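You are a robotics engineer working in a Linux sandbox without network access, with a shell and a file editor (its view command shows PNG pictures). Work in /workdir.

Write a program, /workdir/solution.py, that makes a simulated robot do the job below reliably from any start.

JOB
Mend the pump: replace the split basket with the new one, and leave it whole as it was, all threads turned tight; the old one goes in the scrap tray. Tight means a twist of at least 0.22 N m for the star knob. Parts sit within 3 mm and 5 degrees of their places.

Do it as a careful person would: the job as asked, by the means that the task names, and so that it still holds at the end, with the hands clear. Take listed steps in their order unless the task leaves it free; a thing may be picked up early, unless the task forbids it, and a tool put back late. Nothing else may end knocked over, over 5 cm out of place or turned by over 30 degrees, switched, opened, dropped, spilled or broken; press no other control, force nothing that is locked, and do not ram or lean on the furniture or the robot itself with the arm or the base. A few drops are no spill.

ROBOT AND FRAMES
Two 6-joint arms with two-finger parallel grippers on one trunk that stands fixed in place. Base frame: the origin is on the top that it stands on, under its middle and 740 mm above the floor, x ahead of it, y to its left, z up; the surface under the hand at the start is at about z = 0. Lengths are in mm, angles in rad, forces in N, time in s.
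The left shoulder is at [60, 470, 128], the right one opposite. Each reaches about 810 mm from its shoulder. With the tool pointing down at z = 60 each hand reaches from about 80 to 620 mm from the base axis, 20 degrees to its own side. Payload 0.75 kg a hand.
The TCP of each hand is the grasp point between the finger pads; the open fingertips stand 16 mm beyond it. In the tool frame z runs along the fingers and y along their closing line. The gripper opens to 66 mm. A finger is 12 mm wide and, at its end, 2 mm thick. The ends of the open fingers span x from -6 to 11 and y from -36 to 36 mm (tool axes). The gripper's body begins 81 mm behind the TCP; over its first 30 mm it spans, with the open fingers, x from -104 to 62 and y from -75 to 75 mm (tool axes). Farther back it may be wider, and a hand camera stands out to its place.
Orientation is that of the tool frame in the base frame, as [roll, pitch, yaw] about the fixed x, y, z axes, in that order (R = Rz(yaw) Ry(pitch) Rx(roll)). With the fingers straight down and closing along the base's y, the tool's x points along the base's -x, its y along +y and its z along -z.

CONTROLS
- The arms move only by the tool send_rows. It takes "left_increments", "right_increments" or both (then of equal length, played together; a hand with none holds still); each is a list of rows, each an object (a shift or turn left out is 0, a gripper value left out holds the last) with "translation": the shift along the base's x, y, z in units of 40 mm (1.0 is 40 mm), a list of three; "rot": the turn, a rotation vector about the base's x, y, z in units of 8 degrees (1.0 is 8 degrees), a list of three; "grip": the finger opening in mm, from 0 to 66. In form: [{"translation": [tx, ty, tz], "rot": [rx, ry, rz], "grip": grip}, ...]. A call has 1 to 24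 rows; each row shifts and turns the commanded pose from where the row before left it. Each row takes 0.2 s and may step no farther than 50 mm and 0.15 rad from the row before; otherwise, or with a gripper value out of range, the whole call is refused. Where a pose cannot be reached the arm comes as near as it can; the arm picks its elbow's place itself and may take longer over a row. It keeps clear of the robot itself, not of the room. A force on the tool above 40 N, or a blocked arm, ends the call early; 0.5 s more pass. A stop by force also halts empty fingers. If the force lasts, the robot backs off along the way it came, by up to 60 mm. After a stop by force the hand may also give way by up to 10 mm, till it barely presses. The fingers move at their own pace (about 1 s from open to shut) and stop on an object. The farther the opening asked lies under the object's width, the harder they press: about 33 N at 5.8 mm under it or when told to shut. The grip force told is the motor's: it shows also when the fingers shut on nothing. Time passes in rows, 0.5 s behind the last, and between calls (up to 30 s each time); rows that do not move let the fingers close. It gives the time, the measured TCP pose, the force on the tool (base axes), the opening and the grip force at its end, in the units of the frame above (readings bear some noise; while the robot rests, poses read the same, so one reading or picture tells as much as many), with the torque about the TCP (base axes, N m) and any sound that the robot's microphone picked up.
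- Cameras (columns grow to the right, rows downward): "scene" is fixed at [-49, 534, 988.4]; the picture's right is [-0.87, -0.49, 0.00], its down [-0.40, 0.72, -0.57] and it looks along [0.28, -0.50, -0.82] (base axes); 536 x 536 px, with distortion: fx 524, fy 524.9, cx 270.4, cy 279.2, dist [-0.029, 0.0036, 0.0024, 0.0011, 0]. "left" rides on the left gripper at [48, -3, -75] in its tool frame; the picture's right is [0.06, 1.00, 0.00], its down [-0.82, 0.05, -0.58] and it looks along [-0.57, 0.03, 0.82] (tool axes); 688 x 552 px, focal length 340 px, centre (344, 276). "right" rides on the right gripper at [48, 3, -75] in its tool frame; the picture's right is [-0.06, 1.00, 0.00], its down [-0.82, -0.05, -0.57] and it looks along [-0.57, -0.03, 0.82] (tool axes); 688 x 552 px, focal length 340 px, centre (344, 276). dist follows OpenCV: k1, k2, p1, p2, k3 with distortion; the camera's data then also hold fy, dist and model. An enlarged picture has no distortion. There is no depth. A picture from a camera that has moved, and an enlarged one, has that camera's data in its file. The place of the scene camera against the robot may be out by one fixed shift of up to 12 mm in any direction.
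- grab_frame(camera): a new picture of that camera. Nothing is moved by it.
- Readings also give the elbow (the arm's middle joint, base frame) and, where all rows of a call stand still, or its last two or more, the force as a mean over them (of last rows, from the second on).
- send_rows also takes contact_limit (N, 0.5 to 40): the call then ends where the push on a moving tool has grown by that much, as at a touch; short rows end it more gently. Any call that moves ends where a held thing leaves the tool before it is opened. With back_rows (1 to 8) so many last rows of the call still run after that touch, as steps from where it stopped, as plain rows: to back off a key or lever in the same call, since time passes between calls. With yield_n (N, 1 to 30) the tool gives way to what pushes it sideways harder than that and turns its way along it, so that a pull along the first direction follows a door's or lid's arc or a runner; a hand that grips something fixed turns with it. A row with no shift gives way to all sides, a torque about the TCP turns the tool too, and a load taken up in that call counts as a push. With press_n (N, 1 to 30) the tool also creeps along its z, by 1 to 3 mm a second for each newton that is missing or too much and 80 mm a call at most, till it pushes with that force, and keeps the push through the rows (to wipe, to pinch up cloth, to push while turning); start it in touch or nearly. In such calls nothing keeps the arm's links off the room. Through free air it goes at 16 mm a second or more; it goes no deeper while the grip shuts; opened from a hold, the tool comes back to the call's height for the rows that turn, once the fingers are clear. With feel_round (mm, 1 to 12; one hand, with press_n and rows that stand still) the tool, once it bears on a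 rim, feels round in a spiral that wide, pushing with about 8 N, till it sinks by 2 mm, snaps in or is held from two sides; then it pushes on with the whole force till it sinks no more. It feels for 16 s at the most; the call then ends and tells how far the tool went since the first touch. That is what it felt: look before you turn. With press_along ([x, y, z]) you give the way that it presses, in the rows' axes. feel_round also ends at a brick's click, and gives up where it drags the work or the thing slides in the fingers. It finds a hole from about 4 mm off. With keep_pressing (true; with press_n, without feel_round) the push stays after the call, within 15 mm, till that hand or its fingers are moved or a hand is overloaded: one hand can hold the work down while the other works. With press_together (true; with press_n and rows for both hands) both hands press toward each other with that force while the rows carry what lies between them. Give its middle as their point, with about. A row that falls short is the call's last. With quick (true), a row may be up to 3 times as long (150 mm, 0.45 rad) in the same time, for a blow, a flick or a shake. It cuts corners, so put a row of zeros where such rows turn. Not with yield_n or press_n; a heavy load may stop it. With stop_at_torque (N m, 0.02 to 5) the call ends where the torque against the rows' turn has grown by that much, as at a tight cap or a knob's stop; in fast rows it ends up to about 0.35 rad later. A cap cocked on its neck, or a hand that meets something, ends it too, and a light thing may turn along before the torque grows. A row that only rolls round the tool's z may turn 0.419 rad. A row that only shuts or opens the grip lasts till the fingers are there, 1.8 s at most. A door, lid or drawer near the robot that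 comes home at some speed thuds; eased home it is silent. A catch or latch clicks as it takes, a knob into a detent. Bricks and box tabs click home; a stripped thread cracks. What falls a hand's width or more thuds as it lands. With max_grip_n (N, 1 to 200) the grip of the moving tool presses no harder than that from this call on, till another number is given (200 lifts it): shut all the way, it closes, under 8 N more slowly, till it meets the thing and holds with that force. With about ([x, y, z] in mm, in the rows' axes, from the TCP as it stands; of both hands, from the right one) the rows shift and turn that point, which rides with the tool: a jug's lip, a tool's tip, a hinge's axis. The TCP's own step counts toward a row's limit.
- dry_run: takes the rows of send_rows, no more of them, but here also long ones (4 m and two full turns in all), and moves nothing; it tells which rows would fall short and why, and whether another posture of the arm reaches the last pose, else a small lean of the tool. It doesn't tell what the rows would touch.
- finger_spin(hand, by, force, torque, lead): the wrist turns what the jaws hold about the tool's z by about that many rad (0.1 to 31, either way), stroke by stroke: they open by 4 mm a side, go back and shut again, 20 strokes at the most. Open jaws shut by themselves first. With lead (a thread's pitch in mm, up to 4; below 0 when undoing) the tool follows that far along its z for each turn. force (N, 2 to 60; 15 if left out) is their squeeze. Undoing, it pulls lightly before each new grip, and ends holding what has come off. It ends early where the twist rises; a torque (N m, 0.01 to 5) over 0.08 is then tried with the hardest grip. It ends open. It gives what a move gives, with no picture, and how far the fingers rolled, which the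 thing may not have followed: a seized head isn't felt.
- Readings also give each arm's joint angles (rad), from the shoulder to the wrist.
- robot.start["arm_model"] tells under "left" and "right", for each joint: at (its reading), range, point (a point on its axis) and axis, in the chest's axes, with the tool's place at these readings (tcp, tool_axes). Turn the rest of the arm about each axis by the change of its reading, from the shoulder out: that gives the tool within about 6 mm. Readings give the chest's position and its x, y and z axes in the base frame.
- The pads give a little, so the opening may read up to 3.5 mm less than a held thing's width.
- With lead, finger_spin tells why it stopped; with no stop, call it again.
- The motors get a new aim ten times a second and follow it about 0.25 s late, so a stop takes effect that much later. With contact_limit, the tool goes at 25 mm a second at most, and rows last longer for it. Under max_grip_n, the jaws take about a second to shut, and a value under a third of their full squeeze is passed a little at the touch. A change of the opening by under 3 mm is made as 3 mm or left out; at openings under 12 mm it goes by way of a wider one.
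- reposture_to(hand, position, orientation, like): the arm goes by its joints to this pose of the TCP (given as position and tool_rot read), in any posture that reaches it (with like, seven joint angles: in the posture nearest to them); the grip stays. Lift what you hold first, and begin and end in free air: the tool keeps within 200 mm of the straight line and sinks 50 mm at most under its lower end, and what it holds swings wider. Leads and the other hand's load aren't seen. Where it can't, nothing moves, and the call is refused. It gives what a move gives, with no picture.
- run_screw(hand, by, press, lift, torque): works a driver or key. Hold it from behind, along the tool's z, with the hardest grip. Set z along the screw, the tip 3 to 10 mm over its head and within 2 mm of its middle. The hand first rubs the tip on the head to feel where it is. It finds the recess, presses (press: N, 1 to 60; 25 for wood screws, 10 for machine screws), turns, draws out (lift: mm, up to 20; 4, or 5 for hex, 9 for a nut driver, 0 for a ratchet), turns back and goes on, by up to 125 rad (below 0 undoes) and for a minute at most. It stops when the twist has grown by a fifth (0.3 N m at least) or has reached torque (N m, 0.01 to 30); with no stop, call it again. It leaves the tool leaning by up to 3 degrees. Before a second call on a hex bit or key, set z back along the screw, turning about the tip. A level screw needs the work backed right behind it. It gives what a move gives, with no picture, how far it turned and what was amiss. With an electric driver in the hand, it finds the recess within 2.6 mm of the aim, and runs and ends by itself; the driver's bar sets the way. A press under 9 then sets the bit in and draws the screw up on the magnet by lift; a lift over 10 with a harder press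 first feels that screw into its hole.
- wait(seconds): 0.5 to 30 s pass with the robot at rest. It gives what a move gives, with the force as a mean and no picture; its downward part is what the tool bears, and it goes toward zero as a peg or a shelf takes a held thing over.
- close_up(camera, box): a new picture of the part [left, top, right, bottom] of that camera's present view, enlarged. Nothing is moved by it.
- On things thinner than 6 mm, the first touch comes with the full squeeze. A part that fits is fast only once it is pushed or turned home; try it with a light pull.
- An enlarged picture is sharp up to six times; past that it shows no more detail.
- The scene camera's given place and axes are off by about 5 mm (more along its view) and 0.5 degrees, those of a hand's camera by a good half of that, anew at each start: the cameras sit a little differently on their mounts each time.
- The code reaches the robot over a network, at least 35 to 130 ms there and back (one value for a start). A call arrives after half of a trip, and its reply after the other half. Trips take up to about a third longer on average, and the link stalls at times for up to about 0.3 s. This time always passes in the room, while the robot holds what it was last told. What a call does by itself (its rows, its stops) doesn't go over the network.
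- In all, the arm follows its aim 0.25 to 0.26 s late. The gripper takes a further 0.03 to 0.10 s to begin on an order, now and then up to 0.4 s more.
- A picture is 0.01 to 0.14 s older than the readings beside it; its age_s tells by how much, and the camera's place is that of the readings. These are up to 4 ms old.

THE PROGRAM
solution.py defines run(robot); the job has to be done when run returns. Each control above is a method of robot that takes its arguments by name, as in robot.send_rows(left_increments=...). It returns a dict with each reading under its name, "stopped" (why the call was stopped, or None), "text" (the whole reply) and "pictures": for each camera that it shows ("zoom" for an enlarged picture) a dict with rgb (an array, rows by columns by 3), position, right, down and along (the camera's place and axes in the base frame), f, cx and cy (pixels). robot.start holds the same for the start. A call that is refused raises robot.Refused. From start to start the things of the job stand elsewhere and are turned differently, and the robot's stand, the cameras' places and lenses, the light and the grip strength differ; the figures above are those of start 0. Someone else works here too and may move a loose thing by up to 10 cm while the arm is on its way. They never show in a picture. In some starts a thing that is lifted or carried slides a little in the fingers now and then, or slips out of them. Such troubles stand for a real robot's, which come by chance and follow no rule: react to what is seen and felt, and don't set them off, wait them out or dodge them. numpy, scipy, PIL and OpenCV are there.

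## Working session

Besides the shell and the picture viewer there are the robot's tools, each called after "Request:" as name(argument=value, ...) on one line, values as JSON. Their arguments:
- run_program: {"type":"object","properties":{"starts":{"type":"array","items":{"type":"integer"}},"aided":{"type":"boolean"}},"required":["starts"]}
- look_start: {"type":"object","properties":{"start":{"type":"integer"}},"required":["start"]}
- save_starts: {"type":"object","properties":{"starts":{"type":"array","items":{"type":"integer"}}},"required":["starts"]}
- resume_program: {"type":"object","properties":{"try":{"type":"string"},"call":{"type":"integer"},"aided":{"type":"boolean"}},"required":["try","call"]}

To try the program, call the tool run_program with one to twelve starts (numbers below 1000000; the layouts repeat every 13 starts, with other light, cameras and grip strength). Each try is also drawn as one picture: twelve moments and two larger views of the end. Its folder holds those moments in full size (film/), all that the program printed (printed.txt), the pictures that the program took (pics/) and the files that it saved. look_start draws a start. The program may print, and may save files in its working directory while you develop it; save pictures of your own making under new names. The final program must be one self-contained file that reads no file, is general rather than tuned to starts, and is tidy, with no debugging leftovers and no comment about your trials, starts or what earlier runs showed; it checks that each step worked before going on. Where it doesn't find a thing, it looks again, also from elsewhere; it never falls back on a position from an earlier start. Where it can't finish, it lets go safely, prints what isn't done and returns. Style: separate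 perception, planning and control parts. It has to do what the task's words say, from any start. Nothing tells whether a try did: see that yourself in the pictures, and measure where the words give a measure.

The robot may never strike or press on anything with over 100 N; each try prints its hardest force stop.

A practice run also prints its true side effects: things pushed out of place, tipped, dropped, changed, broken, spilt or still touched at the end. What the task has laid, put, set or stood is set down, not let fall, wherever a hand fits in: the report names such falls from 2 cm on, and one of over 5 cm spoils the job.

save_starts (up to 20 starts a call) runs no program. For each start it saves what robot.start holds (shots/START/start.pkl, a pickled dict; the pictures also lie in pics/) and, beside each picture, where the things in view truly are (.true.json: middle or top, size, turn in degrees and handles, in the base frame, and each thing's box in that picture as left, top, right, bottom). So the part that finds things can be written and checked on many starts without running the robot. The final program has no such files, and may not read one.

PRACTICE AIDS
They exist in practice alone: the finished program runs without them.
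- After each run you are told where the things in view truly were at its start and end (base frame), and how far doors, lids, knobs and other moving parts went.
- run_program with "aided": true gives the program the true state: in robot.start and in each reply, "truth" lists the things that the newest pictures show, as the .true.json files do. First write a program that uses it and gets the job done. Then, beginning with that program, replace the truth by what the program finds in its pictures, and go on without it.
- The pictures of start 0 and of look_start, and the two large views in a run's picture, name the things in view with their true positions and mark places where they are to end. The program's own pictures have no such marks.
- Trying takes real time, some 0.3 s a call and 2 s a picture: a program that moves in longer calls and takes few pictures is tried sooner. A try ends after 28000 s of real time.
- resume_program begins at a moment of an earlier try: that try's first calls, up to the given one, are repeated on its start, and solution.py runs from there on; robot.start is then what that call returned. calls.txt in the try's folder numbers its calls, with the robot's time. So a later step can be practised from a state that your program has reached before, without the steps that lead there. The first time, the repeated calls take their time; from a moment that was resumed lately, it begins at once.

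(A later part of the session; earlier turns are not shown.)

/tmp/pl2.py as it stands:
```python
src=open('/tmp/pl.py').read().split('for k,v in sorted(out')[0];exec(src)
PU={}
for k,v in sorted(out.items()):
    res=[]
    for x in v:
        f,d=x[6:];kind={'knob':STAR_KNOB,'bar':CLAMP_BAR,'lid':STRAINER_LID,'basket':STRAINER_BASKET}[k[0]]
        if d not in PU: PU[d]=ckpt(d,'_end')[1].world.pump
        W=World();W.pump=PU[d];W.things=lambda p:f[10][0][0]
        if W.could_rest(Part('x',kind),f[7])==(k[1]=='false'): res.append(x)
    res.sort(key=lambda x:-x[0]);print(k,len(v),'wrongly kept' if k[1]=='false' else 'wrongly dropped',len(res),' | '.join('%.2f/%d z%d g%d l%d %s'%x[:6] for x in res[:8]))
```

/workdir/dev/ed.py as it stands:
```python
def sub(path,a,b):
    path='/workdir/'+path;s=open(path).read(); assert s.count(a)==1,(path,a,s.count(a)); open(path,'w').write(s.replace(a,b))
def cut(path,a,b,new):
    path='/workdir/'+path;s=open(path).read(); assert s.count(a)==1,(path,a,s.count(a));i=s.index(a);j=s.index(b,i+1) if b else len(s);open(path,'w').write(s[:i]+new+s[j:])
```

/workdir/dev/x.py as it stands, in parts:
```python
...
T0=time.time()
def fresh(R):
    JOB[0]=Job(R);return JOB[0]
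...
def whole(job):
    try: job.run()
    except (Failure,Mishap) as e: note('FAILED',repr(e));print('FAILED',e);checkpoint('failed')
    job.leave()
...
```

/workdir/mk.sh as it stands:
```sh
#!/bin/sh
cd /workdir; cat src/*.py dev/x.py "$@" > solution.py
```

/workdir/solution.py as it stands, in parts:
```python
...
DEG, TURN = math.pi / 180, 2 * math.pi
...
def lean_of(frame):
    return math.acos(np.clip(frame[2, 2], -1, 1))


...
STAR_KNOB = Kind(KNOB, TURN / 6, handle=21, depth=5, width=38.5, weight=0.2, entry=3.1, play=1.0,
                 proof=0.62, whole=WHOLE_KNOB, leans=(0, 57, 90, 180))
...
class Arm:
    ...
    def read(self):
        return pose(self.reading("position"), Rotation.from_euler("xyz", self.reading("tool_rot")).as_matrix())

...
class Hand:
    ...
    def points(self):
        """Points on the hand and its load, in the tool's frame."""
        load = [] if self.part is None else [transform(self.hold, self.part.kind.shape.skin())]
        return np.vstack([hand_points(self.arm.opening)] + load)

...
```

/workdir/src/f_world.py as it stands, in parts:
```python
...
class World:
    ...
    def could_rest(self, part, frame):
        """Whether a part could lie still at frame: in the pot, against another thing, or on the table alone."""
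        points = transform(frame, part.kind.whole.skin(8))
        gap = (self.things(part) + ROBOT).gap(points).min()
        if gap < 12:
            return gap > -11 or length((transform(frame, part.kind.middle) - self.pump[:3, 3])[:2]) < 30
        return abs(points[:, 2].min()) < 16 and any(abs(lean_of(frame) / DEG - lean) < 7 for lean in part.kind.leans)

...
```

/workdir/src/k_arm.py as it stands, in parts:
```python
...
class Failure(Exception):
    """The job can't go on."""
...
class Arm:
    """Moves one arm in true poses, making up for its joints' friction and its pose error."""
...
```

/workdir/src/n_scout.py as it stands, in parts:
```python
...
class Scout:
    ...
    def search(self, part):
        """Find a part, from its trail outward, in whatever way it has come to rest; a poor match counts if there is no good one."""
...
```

```bash
cd /workdir; cat > /tmp/e6.py <<'EOF'
exec(open('/workdir/dev/ed.py').read())
sub('src/f_world.py','[:2]) < 30\n','[:2]) < 54\n')
sub('src/f_world.py','''        return abs(points[:, 2].min()) < 16 and any(abs(lean_of(frame) / DEG - lean) < 7 for lean in part.kind.leans)''','''        askew = min(abs(lean_of(frame) / DEG - lean) for lean in part.kind.leans)
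        return abs(points[:, 2].min()) < 16 and askew < (15 if part.kind is STAR_KNOB else 7)''')
EOF
python3 /tmp/e6.py; python3 /tmp/pl2.py | cut -c1-150; cat src/*.py > solution.py; python3 -m pyflakes solution.py 2>&1 | head; awk 'length>140' solution.py | wc -l
```

```text
('bar', 'false') 2 wrongly kept 1 0.77/113 z16 g-2 l19 117:219
('bar', 'true') 25 wrongly dropped 0 
('basket', 'false') 79 wrongly kept 27 0.72/293 z4 g-3 l68 117:363 | 0.71/101 z172 g-4 l78 131:396 | 0.71/127 z165 g7 l1 136:769 | 0.69/203 z107 g-9 l
('basket', 'true') 34 wrongly dropped 0 
('knob', 'true') 43 wrongly dropped 0 
('lid', 'false') 59 wrongly kept 59 0.81/150 z154 g-10 l0 137:714 | 0.81/98 z157 g-7 l2 137:328 | 0.80/150 z154 g-10 l0 137:696 | 0.80/94 z145 g-18 l8
('lid', 'true') 27 wrongly dropped 2 0.94/143 z151 g-13 l41 121:238 | 0.92/144 z151 g-13 l41 121:262
python3.13: No module named pyflakes
4
```

```bash
cd /workdir; sed -i 's/return gap > -11 or/return gap > -16 or/' src/f_world.py; cat dev/go.py; cat > dev/go.py <<'EOF'
_view=Arm.view
def view(s):
    if time.time()-T0>4200: raise Failure('dev: out of real time')
    return _view(s)
Arm.view=view
def main(R): whole(fresh(R))
EOF
./mk.sh dev/go.py
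```

```text
def main(R): whole(fresh(R))
```

Request:
run_program(starts=[141,142,143,144,145,146,147,148,149,150,151,152], aided=true)

```text
start 141: the program ran to its end; ended at 1142 s after 555 calls; force stops 0; side effects: none; picture: runs/034_start141/film.png
truly, at the start (base frame, mm): pool pump middle [250.0, 153.0, 117.0], turned 135.0 degrees; new basket middle [-44.0, 135.0, 64.0], turned -27.0 degrees; strainer lid middle [302.0, 102.0, 184.0], turned 135.0 degrees; clamp bar middle [302.0, 102.0, 216.0], turned -135.0 degrees; star knob middle [361.0, 161.0, 237.0], turned 135.0 degrees; star knob middle [243.0, 42.0, 237.0], turned 135.0 degrees; split basket middle [302.0, 102.0, 117.0], turned 135.0 degrees
truly, at the end (base frame, mm): pool pump middle [250.0, 154.0, 117.0], turned 136.0 degrees; new basket middle [304.0, 103.0, 117.0], turned -44.0 degrees; strainer lid middle [303.0, 105.0, 184.0], turned 136.0 degrees; clamp bar middle [303.0, 102.0, 216.0], turned -134.0 degrees; star knob middle [361.0, 164.0, 237.0], turned 157.0 degrees; star knob middle [245.0, 43.0, 237.0], turned -132.0 degrees; split basket middle [10.0, -185.0, 68.0], turned -140.0 degrees
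real 1256 steps left 0

start 142: the program ran to its end; ended at 1039 s after 548 calls; force stops 0; side effects: none; picture: runs/034_start142/film.png
truly, at the start (base frame, mm): pool pump middle [179.0, 60.0, 117.0], turned -83.0 degrees; new basket middle [376.0, -27.0, 64.0], turned 12.0 degrees; strainer lid middle [170.0, 132.0, 184.0], turned -83.0 degrees; clamp bar middle [170.0, 132.0, 216.0], turned 7.0 degrees; star knob middle [87.0, 122.0, 237.0], turned -83.0 degrees; star knob middle [253.0, 142.0, 237.0], turned -83.0 degrees; split basket middle [170.0, 132.0, 117.0], turned -83.0 degrees; scrap tray top [400.0, 285.0, 4.0], turned -90.0 degrees; scrap tray middle [400.0, 285.0, 18.0], turned -90.0 degrees
truly, at the end (base frame, mm): pool pump middle [179.0, 60.0, 117.0], turned -83.0 degrees; new basket middle [171.0, 131.0, 117.0], turned 97.0 degrees; strainer lid middle [171.0, 132.0, 184.0], turned -83.0 degrees; clamp bar middle [169.0, 133.0, 216.0], turned 7.0 degrees; star knob middle [87.0, 122.0, 237.0], turned -61.0 degrees; star knob middle [254.0, 142.0, 237.0], turned -71.0 degrees; split basket middle [389.0, 286.0, 68.0], turned -89.0 degrees; scrap tray middle [400.0, 285.0, 18.0], turned -90.0 degrees; leaflet middle [650.0, 365.0, 133.0], turned -85.0 degrees
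truly, parts that move: garden sliding door slides from 0 (shut) to 1250 (open) mm: 1250 at the start, 1250 to 1250 on the way, 1250 at the end
real 1150 steps left 0

start 143: the program ran to its end; ended at 1463 s after 619 calls; force stops 0; side effects: none; picture: runs/034_start143/film.png
truly, at the start (base frame, mm): pool pump middle [240.0, -79.0, 117.0], turned -102.0 degrees; new basket middle [305.0, -381.0, 64.0], turned -6.0 degrees; strainer lid middle [255.0, -8.0, 184.0], turned -102.0 degrees; clamp bar middle [255.0, -8.0, 216.0], turned -12.0 degrees; star knob middle [173.0, 10.0, 237.0], turned -102.0 degrees; star knob middle [337.0, -25.0, 237.0], turned -102.0 degrees; split basket middle [255.0, -8.0, 117.0], turned -102.0 degrees; scrap tray top [300.0, 235.0, 4.0], turned -90.0 degrees; garden sliding door middle [467.0, 813.0, 394.0], slid to 1250.0 (shut 0.0, open 1250.0); scrap tray middle [300.0, 235.0, 18.0], turned -90.0 degrees; leaflet middle [529.0, 191.0, 133.0], turned -92.0 degrees
truly, at the end (base frame, mm): pool pump middle [240.0, -79.0, 117.0], turned -102.0 degrees; new basket middle [255.0, -9.0, 117.0], turned 85.0 degrees; strainer lid middle [256.0, -8.0, 184.0], turned -126.0 degrees; clamp bar middle [256.0, -7.0, 216.0], turned -12.0 degrees; star knob middle [174.0, 10.0, 237.0], turned -79.0 degrees; star knob middle [338.0, -26.0, 237.0], turned -128.0 degrees; split basket middle [303.0, 234.0, 68.0], turned -45.0 degrees; scrap tray middle [300.0, 235.0, 18.0], turned -90.0 degrees; leaflet middle [529.0, 191.0, 133.0], turned -92.0 degrees
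truly, parts that move: garden sliding door slides from 0 (shut) to 1250 (open) mm: 1250 at the start, 1250 to 1250 on the way, 1250 at the end
real 1580 steps left 0

start 144: the program ran to its end; ended at 1153 s after 590 calls; force stops 0; side effects: none; picture: runs/034_start144/film.png
truly, at the start (base frame, mm): pool pump middle [179.0, 27.0, 117.0], turned -92.0 degrees; new basket middle [367.0, -331.0, 64.0], turned -114.0 degrees; strainer lid middle [183.0, 100.0, 184.0], turned -92.0 degrees; clamp bar middle [183.0, 100.0, 216.0], turned -2.0 degrees; star knob middle [99.0, 103.0, 237.0], turned -92.0 degrees; star knob middle [266.0, 96.0, 237.0], turned -92.0 degrees; split basket middle [183.0, 100.0, 117.0], turned -92.0 degrees; scrap tray top [420.0, -12.0, 4.0], turned 120.0 degrees
truly, at the end (base frame, mm): pool pump middle [180.0, 27.0, 117.0], turned -92.0 degrees; new basket middle [182.0, 99.0, 117.0], turned -92.0 degrees; strainer lid middle [183.0, 101.0, 184.0], turned -93.0 degrees; clamp bar middle [181.0, 101.0, 216.0], turned -3.0 degrees; star knob middle [99.0, 104.0, 237.0], turned -113.0 degrees; star knob middle [266.0, 97.0, 237.0], turned -75.0 degrees; split basket middle [421.0, -16.0, 68.0], turned -54.0 degrees; scrap tray top [420.0, -12.0, 4.0], turned 120.0 degrees; garden sliding door middle [567.0, 763.0, 394.0], slid to 1250.0 (shut 0.0, open 1250.0)
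truly, parts that move: garden sliding door slides from 0 (shut) to 1250 (open) mm: 1250 at the start, 1250 to 1250 on the way, 1250 at the end
real 1249 steps left 0

start 145: the program ran to its end; ended at 2010 s after 811 calls; force stops 0; side effects: none; picture: runs/034_start145/film.png
truly, at the start (base frame, mm): pool pump middle [328.0, -125.0, 117.0], turned -146.0 degrees; new basket middle [264.0, -365.0, 64.0], turned 88.0 degrees; strainer lid middle [388.0, -84.0, 184.0], turned -146.0 degrees; clamp bar middle [388.0, -84.0, 216.0], turned -56.0 degrees; star knob middle [341.0, -14.0, 237.0], turned -146.0 degrees; star knob middle [436.0, -153.0, 237.0], turned -146.0 degrees; split basket middle [388.0, -84.0, 117.0], turned -146.0 degrees; scrap tray top [400.0, 185.0, 4.0], turned -90.0 degrees; garden sliding door middle [567.0, 763.0, 394.0], slid to 1250.0 (shut 0.0, open 1250.0); leaflet middle [612.0, 310.0, 133.0], turned -91.0 degrees; scrap tray middle [400.0, 185.0, 18.0], turned -90.0 degrees
truly, at the end (base frame, mm): pool pump middle [329.0, -126.0, 117.0], turned -146.0 degrees; new basket middle [390.0, -85.0, 117.0], turned 34.0 degrees; strainer lid middle [389.0, -84.0, 184.0], turned -146.0 degrees; clamp bar middle [390.0, -85.0, 216.0], turned -56.0 degrees; star knob middle [342.0, -15.0, 237.0], turned 168.0 degrees; star knob middle [437.0, -154.0, 237.0], turned -93.0 degrees; split basket middle [402.0, 185.0, 68.0], turned -131.0 degrees; scrap tray top [401.0, 185.0, 4.0], turned -90.0 degrees; garden sliding door middle [567.0, 763.0, 394.0], slid to 1250.0 (shut 0.0, open 1250.0); leaflet middle [612.0, 310.0, 133.0], turned -91.0 degrees
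truly, parts that move: garden sliding door slides from 0 (shut) to 1250 (open) mm: 1250 at the start, 1250 to 1250 on the way, 1250 at the end
real 2131 steps left 0

start 146: the program ran to its end; ended at 1904 s after 721 calls; force stops 0; side effects: none; picture: runs/034_start146/film.png
truly, at the start (base frame, mm): pool pump middle [199.0, -110.0, 117.0], turned -98.0 degrees; new basket middle [459.0, -138.0, 64.0], turned 78.0 degrees; strainer lid middle [209.0, -38.0, 184.0], turned -98.0 degrees; clamp bar middle [209.0, -38.0, 216.0], turned -8.0 degrees; star knob middle [126.0, -27.0, 237.0], turned -98.0 degrees; star knob middle [292.0, -49.0, 237.0], turned -98.0 degrees; split basket middle [209.0, -38.0, 117.0], turned -98.0 degrees; scrap tray top [431.0, 130.0, 4.0], turned 73.0 degrees; leaflet middle [644.0, 360.0, 133.0], turned -91.0 degrees
truly, at the end (base frame, mm): pool pump middle [200.0, -110.0, 117.0], turned -98.0 degrees; new basket middle [209.0, -39.0, 117.0], turned 87.0 degrees; strainer lid middle [211.0, -38.0, 184.0], turned 102.0 degrees; clamp bar middle [209.0, -38.0, 216.0], turned -8.0 degrees; star knob middle [126.0, -27.0, 237.0], turned -110.0 degrees; star knob middle [293.0, -50.0, 237.0], turned -114.0 degrees; split basket middle [433.0, 129.0, 68.0], turned -43.0 degrees; scrap tray top [431.0, 130.0, 4.0], turned 73.0 degrees; leaflet middle [644.0, 360.0, 133.0], turned -91.0 degrees
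real 2078 steps left 0

start 147: the program ran to its end; ended at 1494 s after 624 calls; force stops 0; side effects: none; picture: runs/034_start147/film.png
truly, at the start (base frame, mm): pool pump middle [236.0, -118.0, 117.0], turned -82.0 degrees; new basket middle [341.0, -390.0, 64.0], turned -94.0 degrees; strainer lid middle [226.0, -46.0, 184.0], turned -82.0 degrees; clamp bar middle [226.0, -46.0, 216.0], turned 8.0 degrees; star knob middle [143.0, -57.0, 237.0], turned -82.0 degrees; star knob middle [310.0, -35.0, 237.0], turned -82.0 degrees; split basket middle [226.0, -46.0, 117.0], turned -82.0 degrees; scrap tray top [400.0, 185.0, 4.0], turned -90.0 degrees; garden sliding door middle [567.0, 763.0, 394.0], slid to 1250.0 (shut 0.0, open 1250.0); leaflet middle [617.0, 316.0, 133.0], turned -88.0 degrees; scrap tray middle [400.0, 185.0, 18.0], turned -90.0 degrees
truly, at the end (base frame, mm): pool pump middle [236.0, -118.0, 117.0], turned -82.0 degrees; new basket middle [225.0, -45.0, 117.0], turned 98.0 degrees; strainer lid middle [226.0, -45.0, 184.0], turned -79.0 degrees; clamp bar middle [225.0, -45.0, 216.0], turned 8.0 degrees; star knob middle [143.0, -58.0, 237.0], turned -45.0 degrees; star knob middle [309.0, -34.0, 237.0], turned -41.0 degrees; split basket middle [404.0, 185.0, 68.0], turned -40.0 degrees; garden sliding door middle [567.0, 763.0, 394.0], slid to 1250.0 (shut 0.0, open 1250.0); leaflet middle [617.0, 316.0, 133.0], turned -88.0 degrees
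truly, parts that move: garden sliding door slides from 0 (shut) to 1250 (open) mm: 1250 at the start, 1250 to 1250 on the way, 1250 at the end
real 1609 steps left 0

start 148: the program ran to its end; ended at 1394 s after 589 calls; force stops 0; side effects: none; picture: runs/034_start148/film.png
truly, at the start (base frame, mm): pool pump middle [191.0, -97.0, 117.0], turned -85.0 degrees; new basket middle [431.0, -334.0, 64.0], turned -77.0 degrees; strainer lid middle [184.0, -24.0, 184.0], turned -85.0 degrees; clamp bar middle [184.0, -24.0, 216.0], turned 5.0 degrees; star knob middle [101.0, -32.0, 237.0], turned -85.0 degrees; star knob middle [268.0, -16.0, 237.0], turned -85.0 degrees; split basket middle [184.0, -24.0, 117.0], turned -85.0 degrees; scrap tray top [400.0, 185.0, 4.0], turned -90.0 degrees; garden sliding door middle [567.0, 763.0, 394.0], slid to 1250.0 (shut 0.0, open 1250.0); scrap tray middle [400.0, 185.0, 18.0], turned -90.0 degrees
truly, at the end (base frame, mm): pool pump middle [190.0, -98.0, 117.0], turned -84.0 degrees; new basket middle [183.0, -25.0, 117.0], turned 96.0 degrees; strainer lid middle [182.0, -26.0, 184.0], turned -83.0 degrees; clamp bar middle [182.0, -26.0, 216.0], turned 6.0 degrees; star knob middle [99.0, -34.0, 237.0], turned -87.0 degrees; star knob middle [266.0, -17.0, 237.0], turned -61.0 degrees; split basket middle [403.0, 185.0, 68.0], turned -40.0 degrees; garden sliding door middle [567.0, 763.0, 394.0], slid to 1250.0 (shut 0.0, open 1250.0)
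truly, parts that move: garden sliding door slides from 0 (shut) to 1250 (open) mm: 1250 at the start, 1250 to 1250 on the way, 1250 at the end
real 1500 steps left 0

start 149: the program ran to its end; ended at 1441 s after 621 calls; force stops 0; side effects: none; picture: runs/034_start149/film.png
truly, at the start (base frame, mm): pool pump middle [272.0, -103.0, 117.0], turned -85.0 degrees; new basket middle [339.0, -468.0, 64.0], turned -84.0 degrees; strainer lid middle [265.0, -30.0, 184.0], turned -85.0 degrees; clamp bar middle [265.0, -30.0, 216.0], turned 5.0 degrees; star knob middle [182.0, -38.0, 237.0], turned -85.0 degrees; star knob middle [349.0, -22.0, 237.0], turned -85.0 degrees; split basket middle [265.0, -30.0, 117.0], turned -85.0 degrees; scrap tray top [400.0, 185.0, 4.0], turned -90.0 degrees; garden sliding door middle [567.0, 763.0, 394.0], slid to 1250.0 (shut 0.0, open 1250.0); scrap tray middle [400.0, 185.0, 18.0], turned -90.0 degrees
truly, at the end (base frame, mm): pool pump middle [271.0, -104.0, 117.0], turned -84.0 degrees; new basket middle [264.0, -31.0, 117.0], turned 96.0 degrees; strainer lid middle [263.0, -31.0, 184.0], turned 105.0 degrees; clamp bar middle [263.0, -31.0, 216.0], turned 5.0 degrees; star knob middle [180.0, -40.0, 237.0], turned -74.0 degrees; star knob middle [347.0, -22.0, 237.0], turned 137.0 degrees; split basket middle [400.0, 184.0, 68.0], turned -39.0 degrees
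truly, parts that move: garden sliding door slides from 0 (shut) to 1250 (open) mm: 1250 at the start, 1250 to 1250 on the way, 1250 at the end
real 1531 steps left 0

start 150: the program ran to its end; ended at 1436 s after 635 calls; force stops 0; side effects: none; picture: runs/034_start150/film.png
truly, at the start (base frame, mm): pool pump middle [278.0, -112.0, 117.0], turned -39.0 degrees; new basket middle [382.0, -446.0, 64.0], turned 80.0 degrees; strainer lid middle [222.0, -66.0, 184.0], turned -39.0 degrees; clamp bar middle [222.0, -66.0, 216.0], turned 51.0 degrees; star knob middle [168.0, -131.0, 237.0], turned -39.0 degrees; star knob middle [275.0, -1.0, 237.0], turned -39.0 degrees; split basket middle [222.0, -66.0, 117.0], turned -39.0 degrees; scrap tray top [400.0, 185.0, 4.0], turned -90.0 degrees; garden sliding door middle [567.0, 763.0, 394.0], slid to 1250.0 (shut 0.0, open 1250.0); scrap tray middle [400.0, 185.0, 18.0], turned -90.0 degrees
truly, at the end (base frame, mm): pool pump middle [276.0, -114.0, 117.0], turned -38.0 degrees; new basket middle [220.0, -69.0, 117.0], turned -38.0 degrees; strainer lid middle [219.0, -69.0, 184.0], turned -128.0 degrees; clamp bar middle [218.0, -69.0, 216.0], turned 51.0 degrees; star knob middle [167.0, -135.0, 237.0], turned -10.0 degrees; star knob middle [271.0, -3.0, 237.0], turned -23.0 degrees; split basket middle [400.0, 184.0, 68.0], turned -39.0 degrees; scrap tray top [400.0, 185.0, 4.0], turned -90.0 degrees; garden sliding door middle [567.0, 763.0, 394.0], slid to 1250.0 (shut 0.0, open 1250.0)
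truly, parts that move: garden sliding door slides from 0 (shut) to 1250 (open) mm: 1250 at the start, 1250 to 1250 on the way, 1250 at the end
real 1573 steps left 0

start 151: the program ran to its end; ended at 1962 s after 748 calls; force stops 0; side effects: none; picture: runs/034_start151/film.png
truly, at the start (base frame, mm): pool pump middle [261.0, -70.0, 117.0], turned -90.0 degrees; new basket middle [76.0, -212.0, 64.0], turned 17.0 degrees; strainer lid middle [261.0, 3.0, 184.0], turned -90.0 degrees; clamp bar middle [261.0, 3.0, 216.0], turned 0.0 degrees; star knob middle [177.0, 3.0, 237.0], turned -90.0 degrees; star knob middle [345.0, 3.0, 237.0], turned -90.0 degrees; split basket middle [261.0, 3.0, 117.0], turned -90.0 degrees; scrap tray top [250.0, 235.0, 4.0], turned -90.0 degrees; leaflet middle [463.0, 339.0, 133.0], turned -87.0 degrees; garden sliding door middle [417.0, 813.0, 394.0], slid to 1250.0 (shut 0.0, open 1250.0); scrap tray middle [250.0, 235.0, 18.0], turned -90.0 degrees
truly, at the end (base frame, mm): pool pump middle [260.0, -71.0, 117.0], turned -89.0 degrees; new basket middle [260.0, 2.0, 117.0], turned -88.0 degrees; strainer lid middle [258.0, 2.0, 184.0], turned -88.0 degrees; clamp bar middle [258.0, 3.0, 216.0], turned 1.0 degrees; star knob middle [175.0, 1.0, 237.0], turned -117.0 degrees; star knob middle [343.0, 3.0, 237.0], turned 89.0 degrees; split basket middle [249.0, 231.0, 68.0], turned -51.0 degrees; scrap tray top [250.0, 235.0, 4.0], turned -90.0 degrees; leaflet middle [463.0, 339.0, 133.0], turned -87.0 degrees; scrap tray middle [250.0, 235.0, 18.0], turned -90.0 degrees
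truly, parts that move: garden sliding door slides from 0 (shut) to 1250 (open) mm: 1250 at the start, 1250 to 1250 on the way, 1250 at the end
real 2110 steps left 0

start 152: the program ran to its end; ended at 1012 s after 523 calls; force stops 0; side effects: none; picture: runs/034_start152/film.png
truly, at the start (base frame, mm): pool pump middle [186.0, 13.0, 117.0], turned -88.0 degrees; new basket middle [383.0, -212.0, 64.0], turned -4.0 degrees; strainer lid middle [184.0, 86.0, 184.0], turned -88.0 degrees; clamp bar middle [184.0, 86.0, 216.0], turned 2.0 degrees; star knob middle [100.0, 83.0, 237.0], turned -88.0 degrees; star knob middle [268.0, 88.0, 237.0], turned -88.0 degrees; split basket middle [184.0, 86.0, 117.0], turned -88.0 degrees; scrap tray top [400.0, 285.0, 4.0], turned -90.0 degrees; scrap tray middle [400.0, 285.0, 18.0], turned -90.0 degrees
truly, at the end (base frame, mm): pool pump middle [186.0, 13.0, 117.0], turned -88.0 degrees; new basket middle [184.0, 87.0, 117.0], turned -88.0 degrees; strainer lid middle [185.0, 86.0, 184.0], turned -91.0 degrees; clamp bar middle [184.0, 87.0, 216.0], turned 1.0 degrees; star knob middle [100.0, 84.0, 237.0], turned -126.0 degrees; star knob middle [268.0, 88.0, 237.0], turned -58.0 degrees; split basket middle [388.0, 286.0, 68.0], turned -89.0 degrees; scrap tray middle [400.0, 285.0, 18.0], turned -90.0 degrees
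truly, parts that move: garden sliding door slides from 0 (shut) to 1250 (open) mm: 1250 at the start, 1250 to 1250 on the way, 1250 at the end
real 1111 steps left 0
```

```bash
cd /workdir; cp -r src bak/src_034; cat > dev/sum.py <<'EOF'
import sys,re,glob
for d in sorted(glob.glob(f'/workdir/runs/{sys.argv[1]}_start*')):
    L=[re.sub(' +',' ',l).strip() for l in open(d+'/notes.txt').read().split('\n')];ev=[];tw=[];step='';prev=''
    for i,l in enumerate(L):
        if '=====' in l: step=''.join(w[:2] for w in l.split()[2:5])
        if ' tw ' in l and len(l)<16 and not (' tw ' in L[i+1] and len(L[i+1])<16): tw.append(l.split()[-1])
        if 'left the tool' in l and '!!' in l:
            if any('comes_off' in x for x in L[i:i+4]): continue
        elif 'REPLY' in l:
            if 'torque grew' in l or 'left the tool' in l: continue
        elif not re.search('!!|FAILED|Traceback|FOLLOWED|WATCH (leaf|scrap|pool)|seated False|SEARCH',l): continue
        ev.append(step+':'+l[:110])
    print(d[-8:],'L%d'%(int(d.split('start')[1])%13),'tw',' '.join(tw),'| lowered',sum('lowered' in l for l in L),'comes_off F',sum('comes_off False' in l for l in L))
    for e in ev[:int(sys.argv[2]) if len(sys.argv)>2 else 8]: print('     ',e)
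EOF
python3 dev/sum.py 034
```

```text
start141 L11 tw 0.45 0.43 0.27 0.43 0.45 | lowered 11 comes_off F 2
start142 L12 tw 0.44 0.48 0.31 0.44 0.44 | lowered 11 comes_off F 2
start143 L0 tw 0.44 0.27 0.44 0.44 | lowered 10 comes_off F 2
      stlise:326 !! Mishap see_closely the strainer lid is not where it was
      stlise:328 # SEARCH strainer lid
start144 L1 tw 0.48 0.49 0.34 0.45 0.45 | lowered 12 comes_off F 2
      clbase:364 # SEARCH clamp bar
start145 L2 tw 0.48 0.51 0.45 | lowered 12 comes_off F 3
      stknta:248 REPLY send_rows ['heard: thud']
      stknta:250 !! Mishap look the star knob is not where it was
      stknta:254 # SEARCH star knob
      stknta:285 # SEARCH star knob
start146 L3 tw 0.44 0.48 0.45 0.47 | lowered 10 comes_off F 4
      stlise:386 !! Mishap send stopped in row 6 (right hand): the held thing left the tool; the commanded pose is now the 
      stlise:392 # SEARCH strainer lid
      stknse:598 !! Mishap see_closely the star knob is not where it was
      stknse:600 # SEARCH star knob
start147 L4 tw 0.40 0.47 0.30 0.43 0.48 | lowered 10 comes_off F 3
      nebase:308 FOLLOWED 152 [402.1 184.7 0. 91.3 0. ] -> [388.5 182.7 0. 86.6 0. ] pic 68
start148 L5 tw 0.43 0.28 0.42 0.45 | lowered 10 comes_off F 3
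start149 L6 tw 0.47 0.24 0.44 0.46 | lowered 10 comes_off F 3
      stlise:336 !! Mishap see_closely the strainer lid is not where it was
      stlise:338 # SEARCH strainer lid
start150 L7 tw 0.46 0.28 0.44 0.46 | lowered 10 comes_off F 4
      stlise:350 !! Mishap see_closely the strainer lid is not where it was
      stlise:352 # SEARCH strainer lid
start151 L8 tw 0.48 0.42 | lowered 10 comes_off F 2
start152 L9 tw 0.51 0.52 0.30 0.46 0.49 | lowered 10 comes_off F 2
```

```bash
cd /workdir; ls; wc -l src/*.py; ls runs | tail -20
```

```text
__pycache__
bak
dev
dv.sh
ev.sh
last.sh
mk.sh
pics
runs
shots
solution.py
src
start0
tools
   107 src/a_geom.py
   140 src/b_shape.py
   124 src/c_parts.py
   224 src/d_view.py
    34 src/e_hand.py
   212 src/e_scan.py
    53 src/f_error.py
    80 src/f_world.py
    89 src/g_kin.py
   360 src/h_plan.py
   288 src/k_arm.py
   397 src/m_hand.py
   204 src/n_scout.py
   156 src/z_main.py
  2468 total
033_start133
033_start134
033_start135
033_start136
033_start137
033_start138
033_start139
033_start140
034_start141
034_start142
034_start143
034_start144
034_start145
034_start146
034_start147
034_start148
034_start149
034_start150
034_start151
034_start152
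```

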